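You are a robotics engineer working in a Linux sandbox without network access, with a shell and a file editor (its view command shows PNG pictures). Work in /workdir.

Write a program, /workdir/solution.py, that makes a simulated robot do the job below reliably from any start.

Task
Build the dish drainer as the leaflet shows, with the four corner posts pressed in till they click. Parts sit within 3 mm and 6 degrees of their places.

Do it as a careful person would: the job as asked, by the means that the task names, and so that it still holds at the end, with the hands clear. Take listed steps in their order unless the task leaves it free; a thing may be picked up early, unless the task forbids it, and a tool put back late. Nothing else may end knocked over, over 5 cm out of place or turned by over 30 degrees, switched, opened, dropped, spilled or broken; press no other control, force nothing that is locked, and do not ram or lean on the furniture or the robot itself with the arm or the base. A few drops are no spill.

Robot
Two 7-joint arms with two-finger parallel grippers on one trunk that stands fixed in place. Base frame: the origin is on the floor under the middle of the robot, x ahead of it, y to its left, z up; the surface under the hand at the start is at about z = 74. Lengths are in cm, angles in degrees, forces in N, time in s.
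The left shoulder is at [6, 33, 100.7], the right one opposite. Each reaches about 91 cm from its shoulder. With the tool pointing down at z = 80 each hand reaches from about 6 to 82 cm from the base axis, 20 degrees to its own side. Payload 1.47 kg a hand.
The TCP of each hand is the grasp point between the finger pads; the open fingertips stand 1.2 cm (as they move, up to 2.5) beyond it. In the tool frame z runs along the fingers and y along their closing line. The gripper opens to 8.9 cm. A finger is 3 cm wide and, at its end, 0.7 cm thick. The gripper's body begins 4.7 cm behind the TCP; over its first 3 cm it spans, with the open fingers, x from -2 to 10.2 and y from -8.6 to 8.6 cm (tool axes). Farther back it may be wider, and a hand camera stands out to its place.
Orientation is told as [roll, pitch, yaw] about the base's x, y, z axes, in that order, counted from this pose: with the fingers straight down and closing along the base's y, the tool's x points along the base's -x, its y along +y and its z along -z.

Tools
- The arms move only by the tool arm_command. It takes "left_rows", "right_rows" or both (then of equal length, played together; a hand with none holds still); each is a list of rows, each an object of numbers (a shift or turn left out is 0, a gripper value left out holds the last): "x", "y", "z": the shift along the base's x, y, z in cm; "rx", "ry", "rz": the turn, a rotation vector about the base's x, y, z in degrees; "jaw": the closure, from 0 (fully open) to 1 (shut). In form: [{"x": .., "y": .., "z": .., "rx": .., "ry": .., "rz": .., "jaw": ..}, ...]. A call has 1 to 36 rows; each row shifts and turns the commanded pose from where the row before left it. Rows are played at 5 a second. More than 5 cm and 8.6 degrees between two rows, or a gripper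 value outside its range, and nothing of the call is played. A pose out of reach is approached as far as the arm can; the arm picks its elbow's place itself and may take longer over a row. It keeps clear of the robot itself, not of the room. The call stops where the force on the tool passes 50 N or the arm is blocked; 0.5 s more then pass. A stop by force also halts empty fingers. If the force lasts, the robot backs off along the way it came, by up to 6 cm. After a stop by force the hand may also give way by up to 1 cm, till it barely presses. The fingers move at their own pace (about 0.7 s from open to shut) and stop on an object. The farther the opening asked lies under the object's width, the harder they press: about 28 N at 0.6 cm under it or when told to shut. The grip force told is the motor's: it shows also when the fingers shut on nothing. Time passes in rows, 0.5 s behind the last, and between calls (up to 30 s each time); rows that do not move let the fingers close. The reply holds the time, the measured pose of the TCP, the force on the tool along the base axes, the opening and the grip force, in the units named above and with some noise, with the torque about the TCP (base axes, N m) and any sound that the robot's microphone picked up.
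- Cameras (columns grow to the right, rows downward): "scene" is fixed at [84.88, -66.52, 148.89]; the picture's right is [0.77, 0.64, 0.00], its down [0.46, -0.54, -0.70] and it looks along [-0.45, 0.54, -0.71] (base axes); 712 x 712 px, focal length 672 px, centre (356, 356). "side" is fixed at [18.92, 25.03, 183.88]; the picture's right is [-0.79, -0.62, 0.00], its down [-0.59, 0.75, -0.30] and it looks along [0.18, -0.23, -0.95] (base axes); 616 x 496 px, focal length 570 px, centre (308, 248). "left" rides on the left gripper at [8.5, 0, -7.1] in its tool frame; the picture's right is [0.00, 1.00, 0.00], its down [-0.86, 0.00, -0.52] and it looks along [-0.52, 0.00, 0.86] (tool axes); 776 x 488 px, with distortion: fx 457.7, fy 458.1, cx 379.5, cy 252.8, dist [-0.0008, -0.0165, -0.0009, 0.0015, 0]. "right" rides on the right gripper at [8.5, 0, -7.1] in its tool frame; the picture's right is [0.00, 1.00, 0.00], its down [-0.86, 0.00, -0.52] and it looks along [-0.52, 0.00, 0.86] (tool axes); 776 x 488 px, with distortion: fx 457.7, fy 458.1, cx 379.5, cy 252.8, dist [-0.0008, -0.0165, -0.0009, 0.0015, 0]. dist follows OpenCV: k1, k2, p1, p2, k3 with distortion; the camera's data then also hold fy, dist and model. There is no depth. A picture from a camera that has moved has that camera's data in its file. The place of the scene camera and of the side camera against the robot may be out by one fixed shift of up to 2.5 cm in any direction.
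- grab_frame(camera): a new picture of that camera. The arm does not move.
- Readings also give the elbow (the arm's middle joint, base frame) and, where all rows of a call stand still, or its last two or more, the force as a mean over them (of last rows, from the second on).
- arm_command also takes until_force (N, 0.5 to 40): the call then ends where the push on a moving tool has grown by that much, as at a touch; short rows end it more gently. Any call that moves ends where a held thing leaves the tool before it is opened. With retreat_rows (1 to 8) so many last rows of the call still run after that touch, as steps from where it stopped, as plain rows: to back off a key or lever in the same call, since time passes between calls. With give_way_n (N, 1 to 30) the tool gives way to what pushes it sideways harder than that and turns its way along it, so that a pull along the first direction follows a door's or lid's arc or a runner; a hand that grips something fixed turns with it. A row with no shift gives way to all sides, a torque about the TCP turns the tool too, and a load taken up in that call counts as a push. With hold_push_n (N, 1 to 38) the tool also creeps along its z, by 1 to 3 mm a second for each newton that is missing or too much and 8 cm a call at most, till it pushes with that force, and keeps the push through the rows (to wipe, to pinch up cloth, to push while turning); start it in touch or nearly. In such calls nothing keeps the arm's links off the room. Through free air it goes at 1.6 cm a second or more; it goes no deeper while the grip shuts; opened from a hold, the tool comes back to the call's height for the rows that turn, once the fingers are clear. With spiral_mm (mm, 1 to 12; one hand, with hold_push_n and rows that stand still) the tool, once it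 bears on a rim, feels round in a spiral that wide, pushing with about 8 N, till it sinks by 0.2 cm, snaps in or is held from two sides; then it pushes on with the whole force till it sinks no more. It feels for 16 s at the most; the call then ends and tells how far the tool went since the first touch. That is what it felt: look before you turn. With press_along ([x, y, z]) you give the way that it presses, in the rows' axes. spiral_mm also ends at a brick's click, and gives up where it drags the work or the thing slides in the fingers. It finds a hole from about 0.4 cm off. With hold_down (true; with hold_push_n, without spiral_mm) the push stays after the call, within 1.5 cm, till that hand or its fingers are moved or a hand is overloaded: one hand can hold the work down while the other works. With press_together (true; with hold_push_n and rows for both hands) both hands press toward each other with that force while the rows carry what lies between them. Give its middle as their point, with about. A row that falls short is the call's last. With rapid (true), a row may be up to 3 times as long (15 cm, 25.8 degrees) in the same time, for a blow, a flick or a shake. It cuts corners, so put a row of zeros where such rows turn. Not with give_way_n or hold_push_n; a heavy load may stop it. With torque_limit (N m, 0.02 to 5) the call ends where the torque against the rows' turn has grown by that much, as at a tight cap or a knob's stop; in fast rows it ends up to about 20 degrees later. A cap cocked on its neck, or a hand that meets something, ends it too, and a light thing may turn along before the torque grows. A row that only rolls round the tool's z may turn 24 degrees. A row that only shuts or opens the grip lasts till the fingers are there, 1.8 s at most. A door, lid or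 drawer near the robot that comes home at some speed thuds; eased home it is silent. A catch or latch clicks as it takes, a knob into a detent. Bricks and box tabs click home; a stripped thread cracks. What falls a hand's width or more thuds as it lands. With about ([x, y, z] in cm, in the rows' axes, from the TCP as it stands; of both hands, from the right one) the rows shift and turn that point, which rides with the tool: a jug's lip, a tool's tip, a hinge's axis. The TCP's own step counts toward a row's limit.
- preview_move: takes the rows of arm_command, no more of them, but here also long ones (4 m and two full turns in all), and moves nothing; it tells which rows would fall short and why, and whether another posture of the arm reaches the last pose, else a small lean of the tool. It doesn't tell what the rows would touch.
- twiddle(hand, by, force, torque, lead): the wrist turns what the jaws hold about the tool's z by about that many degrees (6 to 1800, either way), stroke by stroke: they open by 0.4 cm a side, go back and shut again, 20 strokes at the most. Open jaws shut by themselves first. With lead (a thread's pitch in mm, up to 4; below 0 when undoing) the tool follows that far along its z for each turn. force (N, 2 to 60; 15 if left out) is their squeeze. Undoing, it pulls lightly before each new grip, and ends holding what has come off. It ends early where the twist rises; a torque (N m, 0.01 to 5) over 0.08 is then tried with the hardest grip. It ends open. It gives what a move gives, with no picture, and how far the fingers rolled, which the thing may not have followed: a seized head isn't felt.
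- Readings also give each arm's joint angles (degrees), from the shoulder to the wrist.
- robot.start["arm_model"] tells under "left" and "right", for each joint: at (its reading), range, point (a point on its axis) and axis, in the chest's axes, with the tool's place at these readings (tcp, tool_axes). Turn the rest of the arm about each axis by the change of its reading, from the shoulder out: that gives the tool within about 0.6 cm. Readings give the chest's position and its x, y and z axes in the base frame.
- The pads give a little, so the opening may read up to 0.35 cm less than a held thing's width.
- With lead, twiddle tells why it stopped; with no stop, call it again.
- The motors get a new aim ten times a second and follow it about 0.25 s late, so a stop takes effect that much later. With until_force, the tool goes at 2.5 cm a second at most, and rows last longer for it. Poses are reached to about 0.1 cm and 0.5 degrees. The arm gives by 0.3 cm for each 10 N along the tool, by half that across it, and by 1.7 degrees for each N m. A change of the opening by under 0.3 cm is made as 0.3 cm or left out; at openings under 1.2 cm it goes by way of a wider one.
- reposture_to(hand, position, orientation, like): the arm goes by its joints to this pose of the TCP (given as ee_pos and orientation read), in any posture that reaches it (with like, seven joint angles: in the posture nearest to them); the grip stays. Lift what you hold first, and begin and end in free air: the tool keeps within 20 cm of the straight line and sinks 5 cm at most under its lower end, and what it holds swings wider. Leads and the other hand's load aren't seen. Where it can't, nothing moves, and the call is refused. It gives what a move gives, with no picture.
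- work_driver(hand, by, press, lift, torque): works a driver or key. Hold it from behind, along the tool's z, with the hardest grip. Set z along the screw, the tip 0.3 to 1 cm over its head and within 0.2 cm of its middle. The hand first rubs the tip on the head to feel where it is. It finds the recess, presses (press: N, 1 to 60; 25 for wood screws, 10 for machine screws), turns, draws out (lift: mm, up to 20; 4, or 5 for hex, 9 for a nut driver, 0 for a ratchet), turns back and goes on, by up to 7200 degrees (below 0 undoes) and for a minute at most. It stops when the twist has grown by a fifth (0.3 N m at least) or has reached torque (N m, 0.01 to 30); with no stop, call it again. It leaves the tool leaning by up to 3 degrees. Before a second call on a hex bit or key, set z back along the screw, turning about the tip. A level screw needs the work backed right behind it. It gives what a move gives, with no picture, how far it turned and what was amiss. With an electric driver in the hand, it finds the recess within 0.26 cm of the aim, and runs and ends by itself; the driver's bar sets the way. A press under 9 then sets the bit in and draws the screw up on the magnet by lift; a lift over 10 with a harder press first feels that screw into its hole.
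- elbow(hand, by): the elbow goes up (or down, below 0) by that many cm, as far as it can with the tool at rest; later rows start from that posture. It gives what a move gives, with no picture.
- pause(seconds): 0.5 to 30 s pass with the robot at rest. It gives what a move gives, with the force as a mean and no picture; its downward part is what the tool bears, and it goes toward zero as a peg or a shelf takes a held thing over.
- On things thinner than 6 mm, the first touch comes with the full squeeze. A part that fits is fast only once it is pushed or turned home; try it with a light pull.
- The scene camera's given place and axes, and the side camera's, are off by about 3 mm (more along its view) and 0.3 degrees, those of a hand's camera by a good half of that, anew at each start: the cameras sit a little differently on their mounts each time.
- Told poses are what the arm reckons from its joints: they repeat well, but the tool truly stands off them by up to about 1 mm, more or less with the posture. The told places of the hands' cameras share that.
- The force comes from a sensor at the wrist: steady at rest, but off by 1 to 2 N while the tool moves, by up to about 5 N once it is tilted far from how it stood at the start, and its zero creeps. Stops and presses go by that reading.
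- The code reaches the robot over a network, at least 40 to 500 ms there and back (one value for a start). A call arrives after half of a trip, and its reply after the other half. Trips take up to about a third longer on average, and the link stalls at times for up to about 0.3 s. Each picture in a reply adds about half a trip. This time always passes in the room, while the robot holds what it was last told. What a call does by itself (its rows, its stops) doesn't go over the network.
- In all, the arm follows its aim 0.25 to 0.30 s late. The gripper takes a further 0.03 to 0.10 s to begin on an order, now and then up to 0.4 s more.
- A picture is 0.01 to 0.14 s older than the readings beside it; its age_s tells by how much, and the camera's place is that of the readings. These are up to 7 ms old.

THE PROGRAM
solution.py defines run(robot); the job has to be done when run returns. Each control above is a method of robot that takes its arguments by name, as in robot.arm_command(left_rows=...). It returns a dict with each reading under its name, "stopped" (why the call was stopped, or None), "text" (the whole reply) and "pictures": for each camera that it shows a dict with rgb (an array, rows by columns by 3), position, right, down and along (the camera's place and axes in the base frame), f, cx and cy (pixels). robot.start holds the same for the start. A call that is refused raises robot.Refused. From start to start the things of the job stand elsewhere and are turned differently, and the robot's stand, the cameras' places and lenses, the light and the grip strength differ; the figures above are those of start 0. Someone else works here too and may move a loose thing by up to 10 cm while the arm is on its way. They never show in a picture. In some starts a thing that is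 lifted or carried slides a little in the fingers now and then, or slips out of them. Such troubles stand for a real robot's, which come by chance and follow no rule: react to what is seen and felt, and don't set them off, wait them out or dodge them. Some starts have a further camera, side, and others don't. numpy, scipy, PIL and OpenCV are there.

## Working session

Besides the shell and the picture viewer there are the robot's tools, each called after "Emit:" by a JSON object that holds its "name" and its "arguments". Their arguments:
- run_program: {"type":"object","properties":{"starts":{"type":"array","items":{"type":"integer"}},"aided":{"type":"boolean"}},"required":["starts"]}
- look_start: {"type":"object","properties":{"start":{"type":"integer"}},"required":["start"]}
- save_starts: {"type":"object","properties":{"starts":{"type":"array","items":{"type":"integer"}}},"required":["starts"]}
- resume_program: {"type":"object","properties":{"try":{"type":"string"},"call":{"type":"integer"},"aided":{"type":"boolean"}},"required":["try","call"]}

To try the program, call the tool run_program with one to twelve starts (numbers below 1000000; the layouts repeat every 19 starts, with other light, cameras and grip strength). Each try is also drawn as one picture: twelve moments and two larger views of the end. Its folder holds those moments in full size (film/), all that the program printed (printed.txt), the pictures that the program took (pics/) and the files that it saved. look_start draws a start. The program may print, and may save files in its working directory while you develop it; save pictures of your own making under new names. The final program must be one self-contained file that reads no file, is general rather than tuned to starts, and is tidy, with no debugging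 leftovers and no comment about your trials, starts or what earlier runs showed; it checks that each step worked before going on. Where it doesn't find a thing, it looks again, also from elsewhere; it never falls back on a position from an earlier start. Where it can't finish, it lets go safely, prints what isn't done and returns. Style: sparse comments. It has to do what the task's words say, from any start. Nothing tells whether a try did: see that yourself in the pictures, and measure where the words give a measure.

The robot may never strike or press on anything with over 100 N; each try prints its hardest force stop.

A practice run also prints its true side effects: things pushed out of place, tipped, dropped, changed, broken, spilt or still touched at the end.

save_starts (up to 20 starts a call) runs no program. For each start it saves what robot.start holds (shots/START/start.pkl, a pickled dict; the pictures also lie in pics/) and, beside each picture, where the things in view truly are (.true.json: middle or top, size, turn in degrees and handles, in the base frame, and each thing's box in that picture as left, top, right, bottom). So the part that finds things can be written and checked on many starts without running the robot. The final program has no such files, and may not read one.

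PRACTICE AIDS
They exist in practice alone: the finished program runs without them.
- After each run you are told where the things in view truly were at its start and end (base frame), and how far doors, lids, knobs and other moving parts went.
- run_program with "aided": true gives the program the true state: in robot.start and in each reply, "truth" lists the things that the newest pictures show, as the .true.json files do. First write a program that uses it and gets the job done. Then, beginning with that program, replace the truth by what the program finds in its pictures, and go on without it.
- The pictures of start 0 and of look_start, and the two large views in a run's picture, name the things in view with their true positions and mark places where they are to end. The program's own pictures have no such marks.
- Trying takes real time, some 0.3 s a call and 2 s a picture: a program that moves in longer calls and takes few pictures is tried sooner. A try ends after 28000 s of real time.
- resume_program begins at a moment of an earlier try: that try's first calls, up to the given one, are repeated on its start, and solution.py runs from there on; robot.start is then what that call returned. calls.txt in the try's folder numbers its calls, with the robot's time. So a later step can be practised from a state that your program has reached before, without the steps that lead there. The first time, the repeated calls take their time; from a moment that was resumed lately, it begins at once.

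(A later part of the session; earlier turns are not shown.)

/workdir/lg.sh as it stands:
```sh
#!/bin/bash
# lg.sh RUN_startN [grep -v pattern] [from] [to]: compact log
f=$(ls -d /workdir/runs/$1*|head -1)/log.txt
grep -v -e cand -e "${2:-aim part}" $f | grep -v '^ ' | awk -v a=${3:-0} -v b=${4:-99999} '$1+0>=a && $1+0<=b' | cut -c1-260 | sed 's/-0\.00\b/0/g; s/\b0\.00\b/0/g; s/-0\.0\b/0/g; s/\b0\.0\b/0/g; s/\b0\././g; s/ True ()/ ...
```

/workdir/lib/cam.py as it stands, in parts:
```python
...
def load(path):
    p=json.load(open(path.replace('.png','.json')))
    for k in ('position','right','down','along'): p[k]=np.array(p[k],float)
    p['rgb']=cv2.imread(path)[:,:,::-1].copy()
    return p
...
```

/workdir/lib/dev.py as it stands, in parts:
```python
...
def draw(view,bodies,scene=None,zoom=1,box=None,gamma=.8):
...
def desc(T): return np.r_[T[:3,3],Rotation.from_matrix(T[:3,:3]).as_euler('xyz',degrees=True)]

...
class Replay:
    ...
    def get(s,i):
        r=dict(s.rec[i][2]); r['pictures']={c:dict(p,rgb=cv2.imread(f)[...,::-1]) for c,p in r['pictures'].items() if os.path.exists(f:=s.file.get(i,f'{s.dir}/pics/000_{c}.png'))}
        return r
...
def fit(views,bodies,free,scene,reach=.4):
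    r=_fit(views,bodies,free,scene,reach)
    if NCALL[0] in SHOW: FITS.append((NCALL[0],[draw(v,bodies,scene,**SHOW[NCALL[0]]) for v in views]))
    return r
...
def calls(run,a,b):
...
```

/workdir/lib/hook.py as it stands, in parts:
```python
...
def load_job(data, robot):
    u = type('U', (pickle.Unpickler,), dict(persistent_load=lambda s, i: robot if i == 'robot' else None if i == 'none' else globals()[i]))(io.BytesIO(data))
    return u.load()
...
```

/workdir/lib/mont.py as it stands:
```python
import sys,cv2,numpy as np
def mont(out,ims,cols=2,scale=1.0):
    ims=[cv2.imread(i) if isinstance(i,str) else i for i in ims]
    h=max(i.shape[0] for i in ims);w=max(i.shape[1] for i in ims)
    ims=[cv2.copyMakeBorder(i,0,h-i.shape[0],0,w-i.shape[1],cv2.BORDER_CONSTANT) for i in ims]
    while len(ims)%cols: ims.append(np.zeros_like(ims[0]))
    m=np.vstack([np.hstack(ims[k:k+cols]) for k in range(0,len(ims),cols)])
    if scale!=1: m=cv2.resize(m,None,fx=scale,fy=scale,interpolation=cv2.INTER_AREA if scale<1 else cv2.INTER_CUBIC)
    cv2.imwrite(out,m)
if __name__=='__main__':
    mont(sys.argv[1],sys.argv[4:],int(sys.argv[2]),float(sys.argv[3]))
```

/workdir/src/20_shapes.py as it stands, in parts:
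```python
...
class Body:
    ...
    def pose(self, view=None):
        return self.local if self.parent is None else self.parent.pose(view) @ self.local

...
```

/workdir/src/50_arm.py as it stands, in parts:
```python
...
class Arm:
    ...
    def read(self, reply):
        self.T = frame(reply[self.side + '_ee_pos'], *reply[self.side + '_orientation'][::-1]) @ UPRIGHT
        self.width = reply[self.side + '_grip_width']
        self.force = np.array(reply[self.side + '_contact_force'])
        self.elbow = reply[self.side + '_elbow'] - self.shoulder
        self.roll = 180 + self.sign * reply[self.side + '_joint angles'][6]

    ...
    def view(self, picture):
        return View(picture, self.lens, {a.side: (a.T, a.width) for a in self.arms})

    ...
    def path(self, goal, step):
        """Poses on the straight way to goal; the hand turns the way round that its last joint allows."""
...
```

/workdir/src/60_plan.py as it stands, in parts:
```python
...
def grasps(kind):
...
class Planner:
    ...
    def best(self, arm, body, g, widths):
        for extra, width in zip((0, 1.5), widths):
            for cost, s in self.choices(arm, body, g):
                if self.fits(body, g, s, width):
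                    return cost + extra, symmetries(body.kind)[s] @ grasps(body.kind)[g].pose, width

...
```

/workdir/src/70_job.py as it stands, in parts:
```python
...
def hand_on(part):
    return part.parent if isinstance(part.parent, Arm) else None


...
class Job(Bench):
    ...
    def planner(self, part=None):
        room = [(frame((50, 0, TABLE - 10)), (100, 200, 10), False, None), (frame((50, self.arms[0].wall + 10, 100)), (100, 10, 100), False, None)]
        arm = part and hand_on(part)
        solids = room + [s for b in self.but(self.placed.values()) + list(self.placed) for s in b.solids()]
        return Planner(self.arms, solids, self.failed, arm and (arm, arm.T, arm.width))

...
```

```bash
cd /workdir && python - <<'E'
import sys; sys.path.insert(0,'lib')
from dev import *
calls('016_start13',94,102); calls('016_start13',122,129); calls('016_start12',164,171); calls('016_start12',191,198);calls('016_start15',86,93)
E
for n in 13 12 15 10; do grep -e "== hoop" -e "check hoop" -e "down " runs/016_start$n/log.txt | awk '/== hoop/{p=1; printf "\n%s x=%s lean=%s ",$1,$11,$9} /down/&&p{printf "%s %s %s %s %s %s ",$5,$6,$8,$9,$10,$11} /check/&&p{printf "%s",$0; p=0}'; done
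```

```text
94 l arm_c  2 -0.1 0.0 -3.5 0.5 0.2 -0.0 [58.03, 19.59, 85.19] [-0.4, -0.1, -0.2] 0.56  
95 look 116_left.png
96 look 117_right.png
97 l arm_c  1 0.0 -0.1 0.0 0.0 0.0 0.0 [58.0, 19.47, 85.15] [-0.1, 0.0, -0.1] 0.56  
98 l arm_c {'until_force': 6} 13 0.0 0.0 -3.1 0.0 0.0 0.0 [58.09, 19.51, 83.08] [-0.3, -0.2, 0.6] 0.56 stopped in row 12 (left hand): the force on the tool changed by as much as was asked; the  
99 l arm_c  1 jaw 0.84 [58.07, 19.51, 83.06] [-0.2, -0.1, 0.2] 1.39  
100 l arm_c  1 jaw 0.90 [58.07, 19.51, 83.05] [-0.1, -0.3, 0.2] 0.8  
101 l arm_c  5 0.0 -0.1 6.0 0.0 0.0 0.0 [58.04, 19.38, 89.14] [-0.2, -0.4, 0.2] 0.8  
102 look 124_left.png
122 look 146_left.png
123 look 147_right.png
124 l arm_c  1 -0.1 -0.1 0.0 0.0 0.0 0.0 [58.19, 16.97, 85.28] [-0.2, -0.2, -0.2] 0.56  
125 l arm_c {'until_force': 6} 13 0.0 0.0 -3.1 0.0 0.0 0.0 [58.2, 16.98, 83.19] [-0.4, 0.1, 0.7] 0.56 stopped in row 12 (left hand): the force on the tool changed by as much as was asked; the  
126 l arm_c  1 jaw 0.84 [58.21, 16.98, 83.19] [-0.2, 0.0, 0.4] 1.39  
127 l arm_c  1 jaw 0.90 [58.21, 16.98, 83.19] [-0.1, -0.1, 0.4] 0.8  
128 l arm_c  4 0.0 0.0 6.0 0.0 0.0 0.0 [58.14, 17.05, 89.18] [-0.3, -0.1, -0.2] 0.8  
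129 look 153_left.png
164 look 197_left.png
165 look 198_right.png
166 l arm_c  1 0.1 0.1 0.0 0.0 0.0 0.0 [66.59, 8.94, 85.49] [0.0, 0.1, -0.5] 0.56  
167 l arm_c {'until_force': 6} 13 0.0 0.0 -3.1 0.0 0.0 0.0 [66.68, 8.85, 83.33] [0.0, 0.2, 0.2] 0.56 stopped in row 12 (left hand): the force on the tool changed by as much as was asked; the  
168 l arm_c  1 jaw 0.84 [66.65, 8.92, 83.35] [-0.1, 0.1, -0.1] 1.39  
169 l arm_c  1 jaw 0.90 [66.65, 8.91, 83.35] [-0.1, 0.1, -0.1] 0.8  
170 l arm_c  4 0.0 0.0 6.0 0.0 0.0 0.0 [66.65, 8.9, 89.32] [0.1, 0.2, -0.5] 0.8  
171 look 205_left.png
191 look 227_left.png
192 look 228_right.png
193 l arm_c  1 0.0 0.1 0.0 0.0 0.0 0.0 [66.53, 6.47, 85.38] [-0.1, 0.1, -0.5] 0.56  
194 l arm_c {'until_force': 6} 13 0.0 0.0 -3.1 0.0 0.0 0.0 [66.57, 6.41, 83.28] [-0.3, 0.1, 0.5] 0.56 stopped in row 13 (left hand): the force on the tool changed by as much as was asked; the  
195 l arm_c  1 jaw 0.84 [66.52, 6.5, 83.29] [-0.1, 0.1, -0.2] 1.39  
196 l arm_c  1 jaw 0.90 [66.52, 6.5, 83.29] [-0.1, 0.2, -0.2] 0.8  
197 l arm_c  4 0.0 0.0 6.0 0.0 0.0 0.0 [66.46, 6.42, 89.21] [0.1, 0.6, -0.3] 0.8  
198 look 234_left.png
86 look 109_left.png
87 look 110_right.png
88 l arm_c  1 0.1 0.1 0.0 0.0 0.0 0.0 [62.43, 20.97, 85.36] [0.3, 0.3, -0.2] 0.56  
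89 l arm_c {'until_force': 6} 13 0.0 0.0 -3.1 0.0 0.0 0.0 [62.49, 20.98, 83.2] [0.1, 0.3, 0.3] 0.56 stopped in row 12 (left hand): the force on the tool changed by as much as was asked; the  
90 l arm_c  1 jaw 0.84 [62.49, 20.98, 83.19] [0.1, 0.2, -0.1] 1.4  
91 l arm_c  1 jaw 0.90 [62.49, 20.98, 83.2] [0.0, 0.2, 0.0] 0.8  
92 l arm_c  4 0.0 0.0 6.0 0.0 0.0 0.0 [62.45, 21.02, 89.21] [0.2, 0.4, -0.4] 0.8  
93 look 117_left.png

81 x=<-9.45 lean=0.0 (-0.04 -0.06) -0.00 (-0.30 -0.20 0.60) 102  check hoop 0.68 79 <0.02 0.00 0.00|0.0 -3.4 -0.0>
110 x=<-6.95 lean=0.0 (-0.10 -0.09) -0.01 (-0.40 0.10 0.70) 129  check hoop 0.61 84 <-0.00 -0.00 -0.00|-0.0 0.1 -0.5>
129 x=<-4.45 lean=0.0 (0.03 -0.10) -0.06 (-0.30 0.00 0.50) 149  check hoop 0.66 84 <-0.00 -0.00 0.00|0.0 0.1 -0.1>
149 x=<-1.95 lean=0.0 (-0.01 0.05) -0.03 (-0.30 -0.10 0.50) 167  check hoop 0.62 84 <-0.01 -0.00 0.00|0.0 0.2 -0.0>
167 x=<0.55 lean=0.0 (0.02 0.12) -0.00 (-0.30 -0.10 0.60) 187  check hoop 0.64 84 <-0.00 0.00 0.00|-0.0 0.3 -0.0>
187 x=<3.05 lean=0.0 (-0.02 -0.07) -0.02 (-0.20 -0.40 0.50) 206  check hoop 0.63 72 <-0.02 0.01 -0.00|-0.0 -0.2 0.1>
74 x=<-9.45 lean=0.0 (0.08 0.02) 0.00 (-0.10 0.20 0.20) 94  check hoop 0.64 72 <0.01 0.00 0.00|-0.0 -0.3 -0.3>
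94 x=<-6.95 lean=0.0 (-0.02 0.04) -0.03 (-0.20 0.10 0.90) 112  check hoop 0.63 72 <0.01 -0.00 0.00|0.0 0.0 -0.4>
112 x=<-4.45 lean=0.0 (0.02 -0.05) -0.01 (-0.10 -0.20 0.80) 132  check hoop 0.57 74 <0.02 -0.00 0.00|0.0 -0.0 -0.2>
132 x=<-1.95 lean=0.0 (0.06 0.09) -0.01 (0.00 -0.10 0.40) 151  check hoop 0.54 66 <0.00 -0.00 0.00|0.0 -0.0 -0.1>
151 x=<0.55 lean=-12.0 (0.11 0.05) -0.03 (0.00 0.20 0.20) 171  check hoop 0.65 56 <0.04 -0.00 0.00|0.0 -3.2 -0.1>
179 x=<3.05 lean=-12.0 (0.02 0.09) -0.04 (-0.30 0.10 0.50) 198  check hoop 0.65 57 <-0.05 0.00 0.00|0.0 4.2 0.1>
72 x=<-9.45 lean=0.0 (0.06 0.12) -0.04 (0.10 0.30 0.30) 93  check hoop 0.61 78 <-0.01 -0.01 -0.00|0.0 2.2 0.2>
116 x=<-6.95 lean=0.0 (-0.02 0.03) -0.01 (0.00 0.40 0.30) 134  check hoop 0.64 84 <-0.03 -0.00 0.00|-0.0 0.2 -0.2>
134 x=<-4.45 lean=0.0 (-0.01 -0.08) -0.03 (0.10 0.50 0.30) 154  check hoop 0.57 72 <-0.00 -0.00 0.00|0.0 0.2 -0.1>
154 x=<-1.95 lean=0.0 (-0.01 0.06) -0.01 (0.10 0.30 0.10) 173  check hoop 0.58 73 <0.03 -0.00 0.00|-0.0 -0.6 0.0>
173 x=<0.55 lean=0.0 (-0.06 0.07) -0.03 (0.10 0.40 0.10) 193  check hoop 0.60 78 <-0.01 -0.00 0.00|0.0 2.3 0.3>
216 x=<3.05 lean=0.0 (0.06 -0.00) -0.01 (0.00 0.30 0.00) 235  check hoop 0.60 72 <-0.03 0.01 0.00|-0.0 0.1 0.2>
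75 x=<-9.45 lean=0.0 (-0.02 0.10) -0.04 (-0.40 -0.10 0.40) 95  check hoop 0.58 84 <-0.00 0.00 0.00|-0.0 0.1 -0.2>
95 x=<-6.95 lean=0.0 (-0.05 0.01) -0.04 (-0.20 -0.20 0.60) 114  check hoop 0.56 84 <-0.02 -0.00 0.00|0.0 0.2 0.1>
114 x=<-4.45 lean=0.0 (0.05 0.02) -0.03 (-0.10 -0.10 0.60) 134  check hoop 0.52 84 <-0.00 -0.00 -0.00|0.0 0.5 0.0>
134 x=<-1.95 lean=0.0 (0.04 0.04) -0.02 (0.00 0.10 0.60) 152  check hoop 0.61 79 <0.03 0.01 0.00|-0.0 -3.2 0.2>
160 x=<0.55 lean=0.0 (-0.07 0.03) -0.01 (0.00 0.00 0.00) 180  check hoop 0.60 79 <0.04 0.00 0.00|-0.0 -3.0 -0.0>
203 x=<3.05 lean=0.0 (0.02 0.07) -0.03 (-0.30 0.00 0.40) 222  check hoop 0.58 73 <-0.05 0.00 0.00|-0.0 0.1 0.3>
```

```bash
cd /workdir && python - <<'E'
import sys; sys.path.insert(0,'lib')
from dev import *
r=Replay('016_start16')
for i in list(range(60,95)):
    n,k,rep,c=r.rec[i]
    if 'left_elbow' in rep and n!='elbow': print(c,n[:5],rep['left_ee_pos'],rep['left_orientation'],'elbow',rep['left_elbow'],rep['left_joint angles'],str(rep['stopped'])[:40])
E
python - <<'E'
import sys; sys.path.insert(0,'/workdir/lib')
from mont import mont
import inspect; print(inspect.getsource(mont))
E
ls /workdir/runs/016_start16/film
```

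```text
61 arm_c [39.02, 16.27, 100.33] [0.1, 4.8, 66.9] elbow [3.5, 39.91, 129.5] [52.8, -22.9, -25.0, 131.5, -5.0, 69.1, -81.8] None
63 arm_c [38.11, 17.29, 99.1] [0.6, 4.5, 73.9] elbow [2.51, 40.6, 129.28] [50.5, -25.1, -23.7, 135.4, -5.7, 67.5, -75.2] None
65 arm_c [35.53, 20.4, 95.46] [1.6, 2.6, 95.6] elbow [-0.51, 41.49, 128.51] [43.0, -30.4, -19.6, 145.7, -7.6, 63.4, -55.1] None
67 arm_c [33.21, 23.79, 91.75] [1.2, 1.1, 117.2] elbow [-3.69, 41.51, 127.51] [34.7, -35.4, -16.3, 155.7, -9.1, 58.8, -36.9] None
69 arm_c [30.47, 26.77, 88.11] [0.5, 0.4, 138.3] elbow [-7.1, 40.8, 126.3] [26.1, -40.6, -13.1, 165.5, -9.7, 54.6, -19.9] None
71 arm_c [29.4, 27.77, 86.92] [-0.1, -0.1, 145.6] elbow [-8.29, 40.18, 125.8] [23.1, -42.4, -11.6, 168.7, -9.9, 53.6, -13.9] None
74 arm_c [28.94, 28.07, 86.66] [0.3, -0.2, 138.8] elbow [-8.59, 40.82, 125.51] [24.0, -43.5, -13.6, 169.4, -11.3, 54.2, -20.5] None
76 arm_c [27.06, 29.27, 85.7] [1.0, -1.8, 118.2] elbow [-9.9, 42.1, 124.21] [24.9, -47.5, -17.0, 172.3, -15.6, 57.0, -39.4] stopped in row 3 (left hand): the arm wa
77 arm_c [27.14, 29.34, 85.72] [1.1, -1.7, 118.2] elbow [-9.7, 42.62, 124.1] [26.2, -47.8, -18.6, 172.2, -17.0, 57.3, -38.4] None
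78 arm_c [27.01, 29.49, 86.94] [1.0, -2.4, 118.0] elbow [-10.6, 41.71, 123.8] [23.6, -48.8, -14.5, 170.8, -13.8, 60.2, -40.6] stopped in row 3 (left hand): the arm wa
79 arm_c [27.02, 29.49, 86.94] [1.0, -2.4, 118.0] elbow [-10.6, 41.71, 123.8] [23.6, -48.8, -14.5, 170.8, -13.8, 60.2, -40.6] None
81 arm_c [27.38, 29.08, 88.07] [1.4, -1.8, 111.5] elbow [-10.39, 42.5, 123.7] [25.7, -49.2, -15.6, 168.9, -14.0, 62.2, -46.0] None
84 arm_c [28.15, 27.82, 91.47] [2.1, 1.8, 91.4] elbow [-10.81, 41.82, 123.71] [24.2, -49.3, -12.4, 163.7, -7.6, 66.6, -69.4] None
86 arm_c [28.17, 27.3, 93.09] [1.7, 2.4, 81.7] elbow [-10.99, 41.69, 123.5] [24.2, -49.9, -10.9, 161.5, -6.1, 69.3, -78.9] stopped in row 3 (left hand): the arm wa
87 arm_c [28.17, 27.3, 93.09] [1.6, 2.4, 81.7] elbow [-10.98, 41.8, 123.51] [24.2, -49.9, -10.9, 161.5, -6.1, 69.3, -78.9] None
88 arm_c [28.22, 27.29, 97.14] [1.6, 2.4, 81.7] elbow [-11.4, 42.0, 123.1] [24.7, -51.0, -10.0, 155.4, -5.3, 76.4, -78.6] None
89 arm_c [28.26, 27.27, 97.09] [1.6, 2.4, 81.7] elbow [-11.31, 42.01, 123.2] [24.7, -50.9, -10.0, 155.4, -5.3, 76.3, -78.6] None
91 arm_c [28.33, 26.79, 96.69] [1.3, 3.3, 76.1] elbow [-10.89, 42.58, 123.3] [26.6, -50.6, -11.4, 155.8, -5.5, 75.3, -83.1] None
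93 arm_c [28.51, 26.75, 96.34] [0.9, 3.8, 72.7] elbow [-11.1, 41.69, 123.51] [24.2, -50.0, -9.9, 156.3, -3.9, 74.1, -88.4] stopped in row 3 (left hand): the arm wa
94 arm_c [28.51, 26.75, 96.34] [0.9, 3.8, 72.7] elbow [-11.1, 41.69, 123.51] [24.2, -50.0, -10.0, 156.3, -3.9, 74.2, -88.4] None
def mont(out,ims,cols=2,scale=1.0):
    ims=[cv2.imread(i) if isinstance(i,str) else i for i in ims]
    h=max(i.shape[0] for i in ims);w=max(i.shape[1] for i in ims)
    ims=[cv2.copyMakeBorder(i,0,h-i.shape[0],0,w-i.shape[1],cv2.BORDER_CONSTANT) for i in ims]
    while len(ims)%cols: ims.append(np.zeros_like(ims[0]))
    m=np.vstack([np.hstack(ims[k:k+cols]) for k in range(0,len(ims),cols)])
    if scale!=1: m=cv2.resize(m,None,fx=scale,fy=scale,interpolation=cv2.INTER_AREA if scale<1 else cv2.INTER_CUBIC)
    cv2.imwrite(out,m)

00_0s.png
01_20s.png
02_38s.png
03_64s.png
04_86s.png
05_97s.png
06_138s.png
07_157s.png
08_184s.png
09_228s.png
10_255s.png
11_294s.png
```

View /workdir/runs/016_start16/film.png

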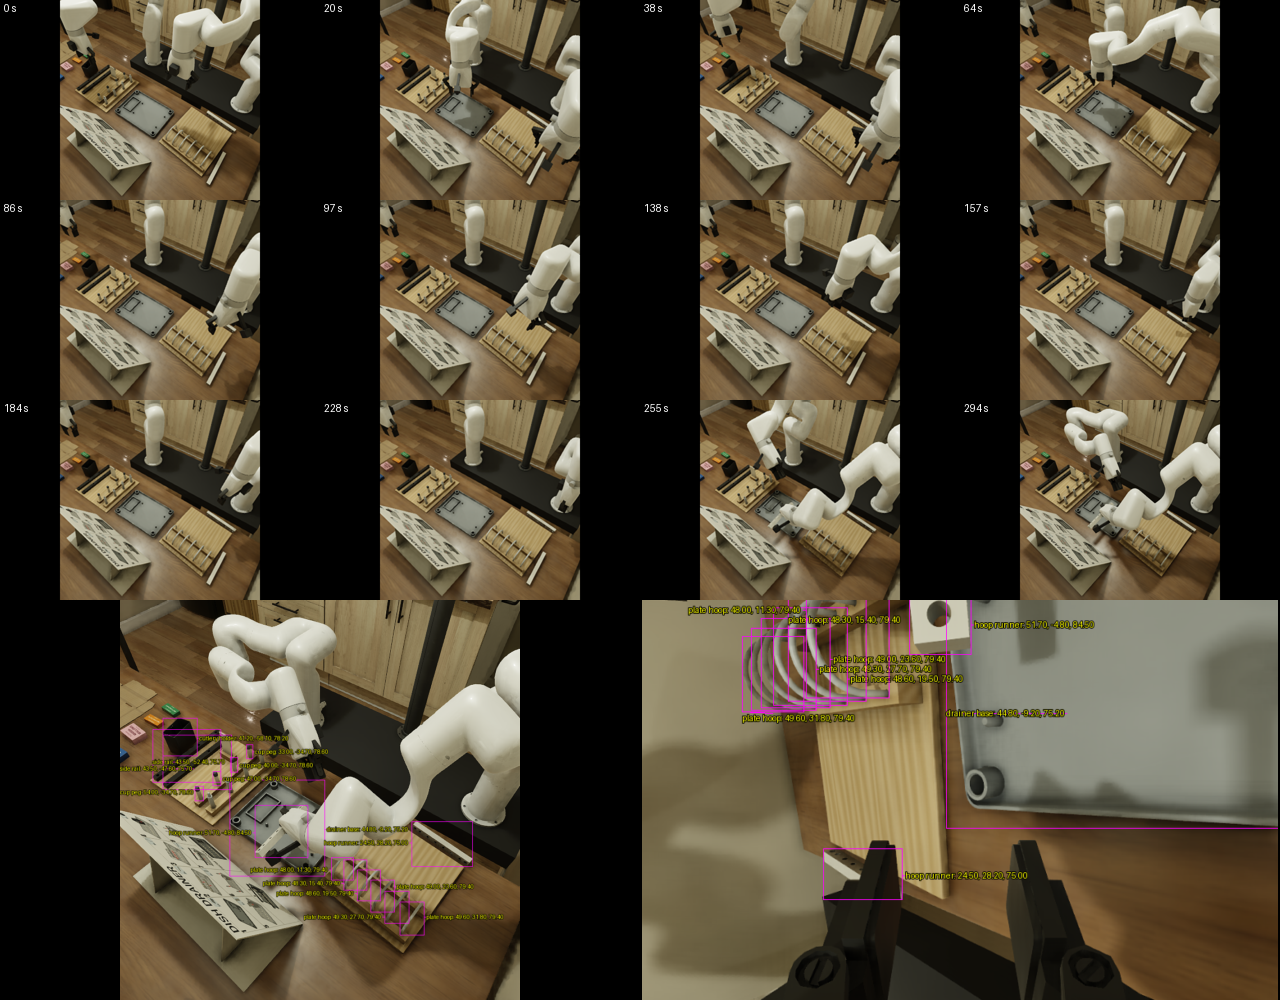

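```bash
cd /workdir && ./lg.sh 016_start16 anchor 120 175 && python - <<'E'
import sys; sys.path.insert(0,'lib')
from dev import *
import dev
j=load_job(open('runs/016_start16/state_148.pkl','rb').read(),None)
part=[b for b in j.bodies if hand_on(b)][0]
print(desc(part.pose()),desc(part.local),j.arms[1].width,desc(j.arms[1].T))
p=j.plan; print(desc(p.slot.pose()@p.leave), desc(inv(p.take)), desc(p.slot.pose()))
pl=j.planner(part)
R=j.arms[0]
for s in j.slots['runner']:
  for g,G in enumerate(grasps('runner')):
    if not G.rough and pl.choices(R,part,g) and pl.choices(R,s,g):
        a=pl.best(R,part,g,(3.7,2.9)); b=pl.best(R,s,g,(2.8,))
        if a or (b and G.cost<2): print(round(G.cost,2),desc(G.pose).round(1),bool(a),bool(b))
E
python -c "
import pickle
L=pickle.load(open('/workdir/v/layouts.pkl','rb'))
for i in sorted(L): print(i,[(k,T[:2,3].round().tolist()) for k,T in L[i] if k in('base','runner','holder')])"
```

```text
 found runner .75 <23.62 28.13 75.11|91.2 .2 83.8>;
127 == runner left 2.35 <5.67 2.17 .80|90.0 0 -12.0> <44.52 -5.31 85.04|-135.0 0 0> VIA; pre runner (.77 116) moved <.04 0 -.02|0 0 0> local <48.77 38.31 75.00|90.0 0 .9>; grip 1.58 (.10 .30 .30) <0 .01 .03|-.2 .3 -.2>;
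139 == runner right 1.76 <-3.03 0 3.11|180.0 -12.0 0> <-3.20 4.00 .72|0 0 0> direct; pre runner (.42 191) moved <-.30 .44 -.41|13.2 -.5 -2.7> local <-5.48 -1.25 2.88|-76.5 9.0 .7>;
148 == runner right 4.55 <-8.04 .48 3.37|168.0 -15.0 0> <-3.00 -3.00 1.00|0 0 90.0> VIA; pre runner (.39 137) moved <0 -.25 -.45|2.6 -6.4 1.1> local <-5.45 -1.74 3.02|-72.8 8.5 7.2>;
154 TROUBLE the runner is no longer where it was <34.84 -9.21 89.77|-133.3 -5.9 -15.7> 3.73;
156 == runner right 5.19 <-8.48 .48 3.48|168.0 -30.0 0> <-7.00 -3.00 1.00|0 0 90.0> VIA; SHORT <30.39 -16.25 96.64|-132.1 -8.9 -20.7> <27.07 -13.00 93.13|-126.1 -16.3 -34.8>;
160 TROUBLE a pose was out of reach <30.39 -16.25 96.64|-132.1 -8.9 -20.7> 3.73;
162 == runner right 6.55 <-8.04 .48 3.37|168.0 -15.0 0> <-3.00 -3.00 1.00|0 0 90.0> VIA; pre runner (.36 141) moved <-.20 .29 -.97|-12.5 -2.8 3.8> local <-5.63 -2.62 2.49|-84.5 11.3 11.1>;
173 TROUBLE the runner is no longer where it was <33.99 -8.37 88.18|-129.3 -9.9 -20.9> 3.73; Traceback (most recent call last):; real 321.91 cpu 67.77;
[44.284 -3.595 83.965 58.561  1.592 -2.712] [ -5.481  -1.246   2.876 -76.5     8.958   0.688] 1.58 [ 50.24  -3.31  86.04 134.6    8.4   -8.6 ]
[  48.681   -8.976   77.834 -180.     -12.      90.956] [  2.313   0.      3.675 180.    -12.     -0.   ] [ 48.63   -5.95   74.72   -0.     -0.    -89.044]
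0.0 [  0.    0.    2.7 180.    0.  180. ] True False
0.66 [  2.6   0.    2.7 180.    0.  180. ] True False
0.8 [  0.    0.    2.9 180.    0.  180. ] True False
1.32 [ -5.3   0.    2.7 180.    0.  180. ] False True
1.32 [  5.3   0.    2.7 180.    0.  180. ] True False
1.46 [  2.6   0.    2.9 180.    0.  180. ] True False
2.12 [  5.3   0.    2.9 180.    0.  180. ] True False
2.2 [  0.    0.    3.2 180.    0.  180. ] True False
2.86 [  2.6   0.    3.2 180.    0.  180. ] True False
3.4 [  0.    0.    3.5 180.    0.  180. ] True False
3.52 [  5.3   0.    3.2 180.    0.  180. ] True False
4.06 [  2.6   0.    3.5 180.    0.  180. ] True False
4.72 [  5.3   0.    3.5 180.    0.  180. ] True False
0.0 [  0.    0.    2.7 180.    0.  180. ] True False
0.66 [  2.6   0.    2.7 180.    0.  180. ] True False
0.8 [  0.    0.    2.9 180.    0.  180. ] True False
1.32 [  5.3   0.    2.7 180.    0.  180. ] True False
1.46 [  2.6   0.    2.9 180.    0.  180. ] True False
2.12 [  5.3   0.    2.9 180.    0.  180. ] True False
2.2 [  0.    0.    3.2 180.    0.  180. ] True False
2.86 [  2.6   0.    3.2 180.    0.  180. ] True False
3.4 [  0.    0.    3.5 180.    0.  180. ] True False
3.52 [  5.3   0.    3.2 180.    0.  180. ] True False
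4.06 [  2.6   0.    3.5 180.    0.  180. ] True False
4.72 [  5.3   0.    3.5 180.    0.  180. ] True FalseTraceback (most recent call last):
  File "<string>", line 4, in <module>
    for i in sorted(L): print(i,[(k,T[:2,3].round().tolist()) for k,T in L[i] if k in('base','runner','holder')])
             ~~~~~~^^^
ValueError: The truth value of an array with more than one element is ambiguous. Use a.any() or a.all()
```

```bash
cd /workdir && python - <<'E'
import sys; sys.path.insert(0,'lib')
from dev import *
import dev
r=Replay('016_start16')
j=load_job(open('runs/016_start16/state_139.pkl','rb').read(),r)
part=[b for b in j.bodies if hand_on(b)][0]
ims=[]
for i in range(140,149):
    n,k,rep,c=r.rec[i]
    if n!='grab_frame':
        for a in j.arms: a.read(rep)
        continue
    arm=[x for x in j.arms if x.side==k['camera']][0]
    v=arm.view(r.get(i)['pictures'][arm.side]); ims.append(draw(v,[part],j.bodies)); print(fit([v],[part],[],j.bodies))
mont('v/a.png',ims,2,1)
E
python -c "
import pickle
L=pickle.load(open('/workdir/v/layouts.pkl','rb'))
for i,l in enumerate(L): print(i,[(k[:2],*T[:2,3].round().astype(int).tolist()) for k,T in l if k in('base','runner','holder')])"
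```

```text
{<dev.Body object at 0x7f9b514e2890>: (np.float64(0.287496294580881), 152)}
{<dev.Body object at 0x7f9b514e2890>: (np.float64(0.20710201430278505), 151)}
0 [('ba', 50, -2), ('ru', 53, 44), ('ru', 40, 26), ('ho', 54, -36)]
1 [('ba', 50, 1), ('ru', 53, 50), ('ru', 39, 38), ('ho', 50, -51)]
2 [('ba', 49, -8), ('ru', 49, 28), ('ru', 61, 36), ('ho', 54, -40)]
3 [('ba', 57, -1), ('ru', 46, 24), ('ru', 38, 30), ('ho', 61, -35)]
4 [('ba', 63, 0), ('ru', 55, 35), ('ru', 42, 34), ('ho', 58, -50)]
5 [('ba', 45, 2), ('ru', 62, 33), ('ru', 26, 15), ('ho', 51, -31)]
6 [('ba', 48, -2), ('ru', 44, 44), ('ru', 65, 39), ('ho', 66, -32)]
7 [('ba', 57, 8), ('ru', 71, 42), ('ru', 45, 38), ('ho', 57, -44)]
8 [('ba', 66, 5), ('ru', 59, 38), ('ru', 48, 38), ('ho', 75, -27)]
9 [('ba', 65, -5), ('ru', 83, 30), ('ru', 52, 25), ('ho', 76, -38)]
10 [('ba', 60, 11), ('ru', 63, 59), ('ru', 44, 46), ('ho', 65, -22)]
11 [('ba', 53, 7), ('ru', 42, 39), ('ru', 33, 39), ('ho', 52, -45)]
12 [('ba', 67, 10), ('ru', 58, 49), ('ru', 46, 30), ('ho', 69, -44)]
13 [('ba', 58, 10), ('ru', 51, 52), ('ru', 38, 37), ('ho', 62, -21)]
14 [('ba', 47, 5), ('ru', 27, 15), ('ru', 27, 39), ('ho', 50, -27)]
15 [('ba', 63, 12), ('ru', 65, 61), ('ru', 41, 25), ('ho', 76, -23)]
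16 [('ba', 45, -9), ('ru', 49, 37), ('ru', 25, 28), ('ho', 41, -58)]
17 [('ba', 55, -9), ('ru', 48, 24), ('ru', 41, 26), ('ho', 60, -41)]
18 [('ba', 62, 11), ('ru', 55, 36), ('ru', 44, 29), ('ho', 65, -22)]
```

View /workdir/v/a.png

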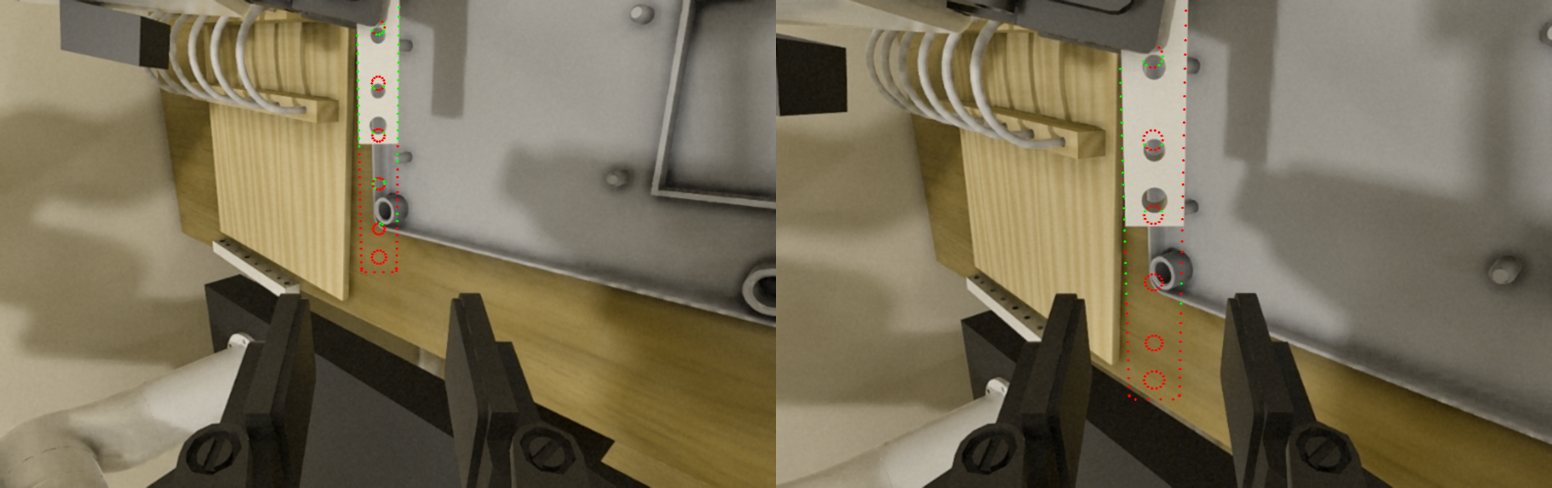

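```bash
cd /workdir && python - <<'E'
import sys; sys.path.insert(0,'lib')
from dev import *
calls('016_start16',127,142)
r=Replay('016_start16')
for i in range(133,140): print(r.rec[i][2].get('left_orientation'),r.rec[i][2].get('left_moment'),r.rec[i][2].get('left_grip_force'))
E
sed -n 130,142p runs/016_start16/calls.txt | cut -c1-150
```

```text
127 look 150_left.png
128 l arm_c  1 jaw 0.63 [24.89, 34.31, 96.02] [0.2, -0.3, 0.0] 3.37  
129 l arm_c  3 3.5 0.6 -1.3 -0.7 0.2 -1.8 [28.4, 34.85, 94.7] [0.6, -0.1, -0.6] 3.37  
130 l arm_c  3 10.6 1.9 -4.0 -2.0 0.4 -5.8 [39.03, 36.76, 90.72] [0.1, -0.2, 0.8] 3.37  
131 l arm_c  5 10.6 1.8 -3.9 -2.3 -0.0 -5.5 [49.6, 38.57, 86.8] [0.1, 0.2, -0.1] 3.37  
132 look 156_left.png
133 l arm_c  15 4.8 -1.0 -2.7 -7.2 11.9 -70.6 [54.41, 37.53, 84.17] [0.0, 0.1, 0.2] 3.37  
134 look 158_left.png
135 l arm_c  2 0.0 0.1 -4.5 0.0 0.0 0.0 [54.38, 37.6, 79.65] [0.7, -0.1, 0.6] 3.37  
136 l arm_c {'until_force': 6} 3 0.0 0.0 -2.5 0.0 0.0 0.0 [54.44, 37.58, 77.13] [-0.1, -0.1, -0.1] 3.37  
137 l arm_c  1 jaw 1.00 [54.44, 37.59, 77.14] [0.1, 0.3, 0.3] 1.58  
138 l arm_c  3 0.0 0.0 3.0 0.0 0.0 0.0 [54.43, 37.65, 80.13] [-0.2, 0.1, -0.4] 1.58  
139 l arm_c  16 -4.2 -40.9 5.9 -44.8 -0.2 -1.0 [50.2, -3.39, 86.15] [0.3, -0.4, -0.1] 1.58  
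140 r arm_c  1 jaw 0.58 [40.74, -64.57, 102.91] [-0.1, 0.4, -0.1] 3.73  
141 r arm_c  9 -1.3 28.3 -4.2 26.3 -7.2 -3.1 [39.37, -36.2, 98.71] [-0.2, 0.1, -0.2] 3.73  
142 r arm_c  3 -0.5 12.0 -1.8 11.5 -2.9 -1.0 [38.89, -24.3, 96.88] [0.0, 0.2, 0.2] 3.73  
[0.2, -11.8, -179.0] [-0.02, 0.01, 0.01] 0.0
None None None
[0.2, -11.8, -178.9] [0.01, 0.09, 0.0] 0.0
[0.2, -11.8, -178.9] [0.01, 0.0, 0.0] 0.1
[0.2, -11.7, -178.9] [-0.05, -0.05, 0.01] 25.7
[0.2, -11.8, -178.9] [-0.01, -0.01, 0.0] 26.2
[45.5, -8.4, 171.4] [0.06, 0.03, -0.06] 26.2
130 230.9 s arm_command
131 232.5 s arm_command
132 232.7 s grab_frame
133 236.4 s arm_command
134 236.6 s grab_frame
135 238.4 s arm_command
136 240.1 s arm_command
137 241.2 s arm_command
138 242.4 s arm_command
139 246.3 s arm_command
140 248.7 s arm_command
141 251.3 s arm_command
142 252.6 s arm_command
```

```bash
cd /workdir && cat > t12.py <<'E'
# draw the believed parts into the pictures of a call range: t12.py RUN STATE FROM TO KIND
import sys; sys.path.insert(0,'lib')
from dev import *
run,st,a,b,kind=sys.argv[1],*map(int,sys.argv[2:5]),sys.argv[5]
r=Replay(run); off=r.rec[0][3]
j=load_job(open(f'{r.dir}/state_{st}.pkl','rb').read(),r)
ims=[]
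for i in range(st+1-off,b+1-off):
    n,k,rep,c=r.rec[i]
    if n!='grab_frame':
        for x in j.arms: x.read(rep)
    elif c>=a:
        arm=[x for x in j.arms if x.side==k['camera']][0]
        v=arm.view(r.get(i)['pictures'][arm.side]); ims.append(draw(v,[p for p in j.bodies if p.kind==kind],j.bodies))
mont('v/a.png',ims,2,float(sys.argv[6]) if len(sys.argv)>6 else .8)
E
python t12.py 016_start16 127 128 135 runner
```

```text
(no output)
```

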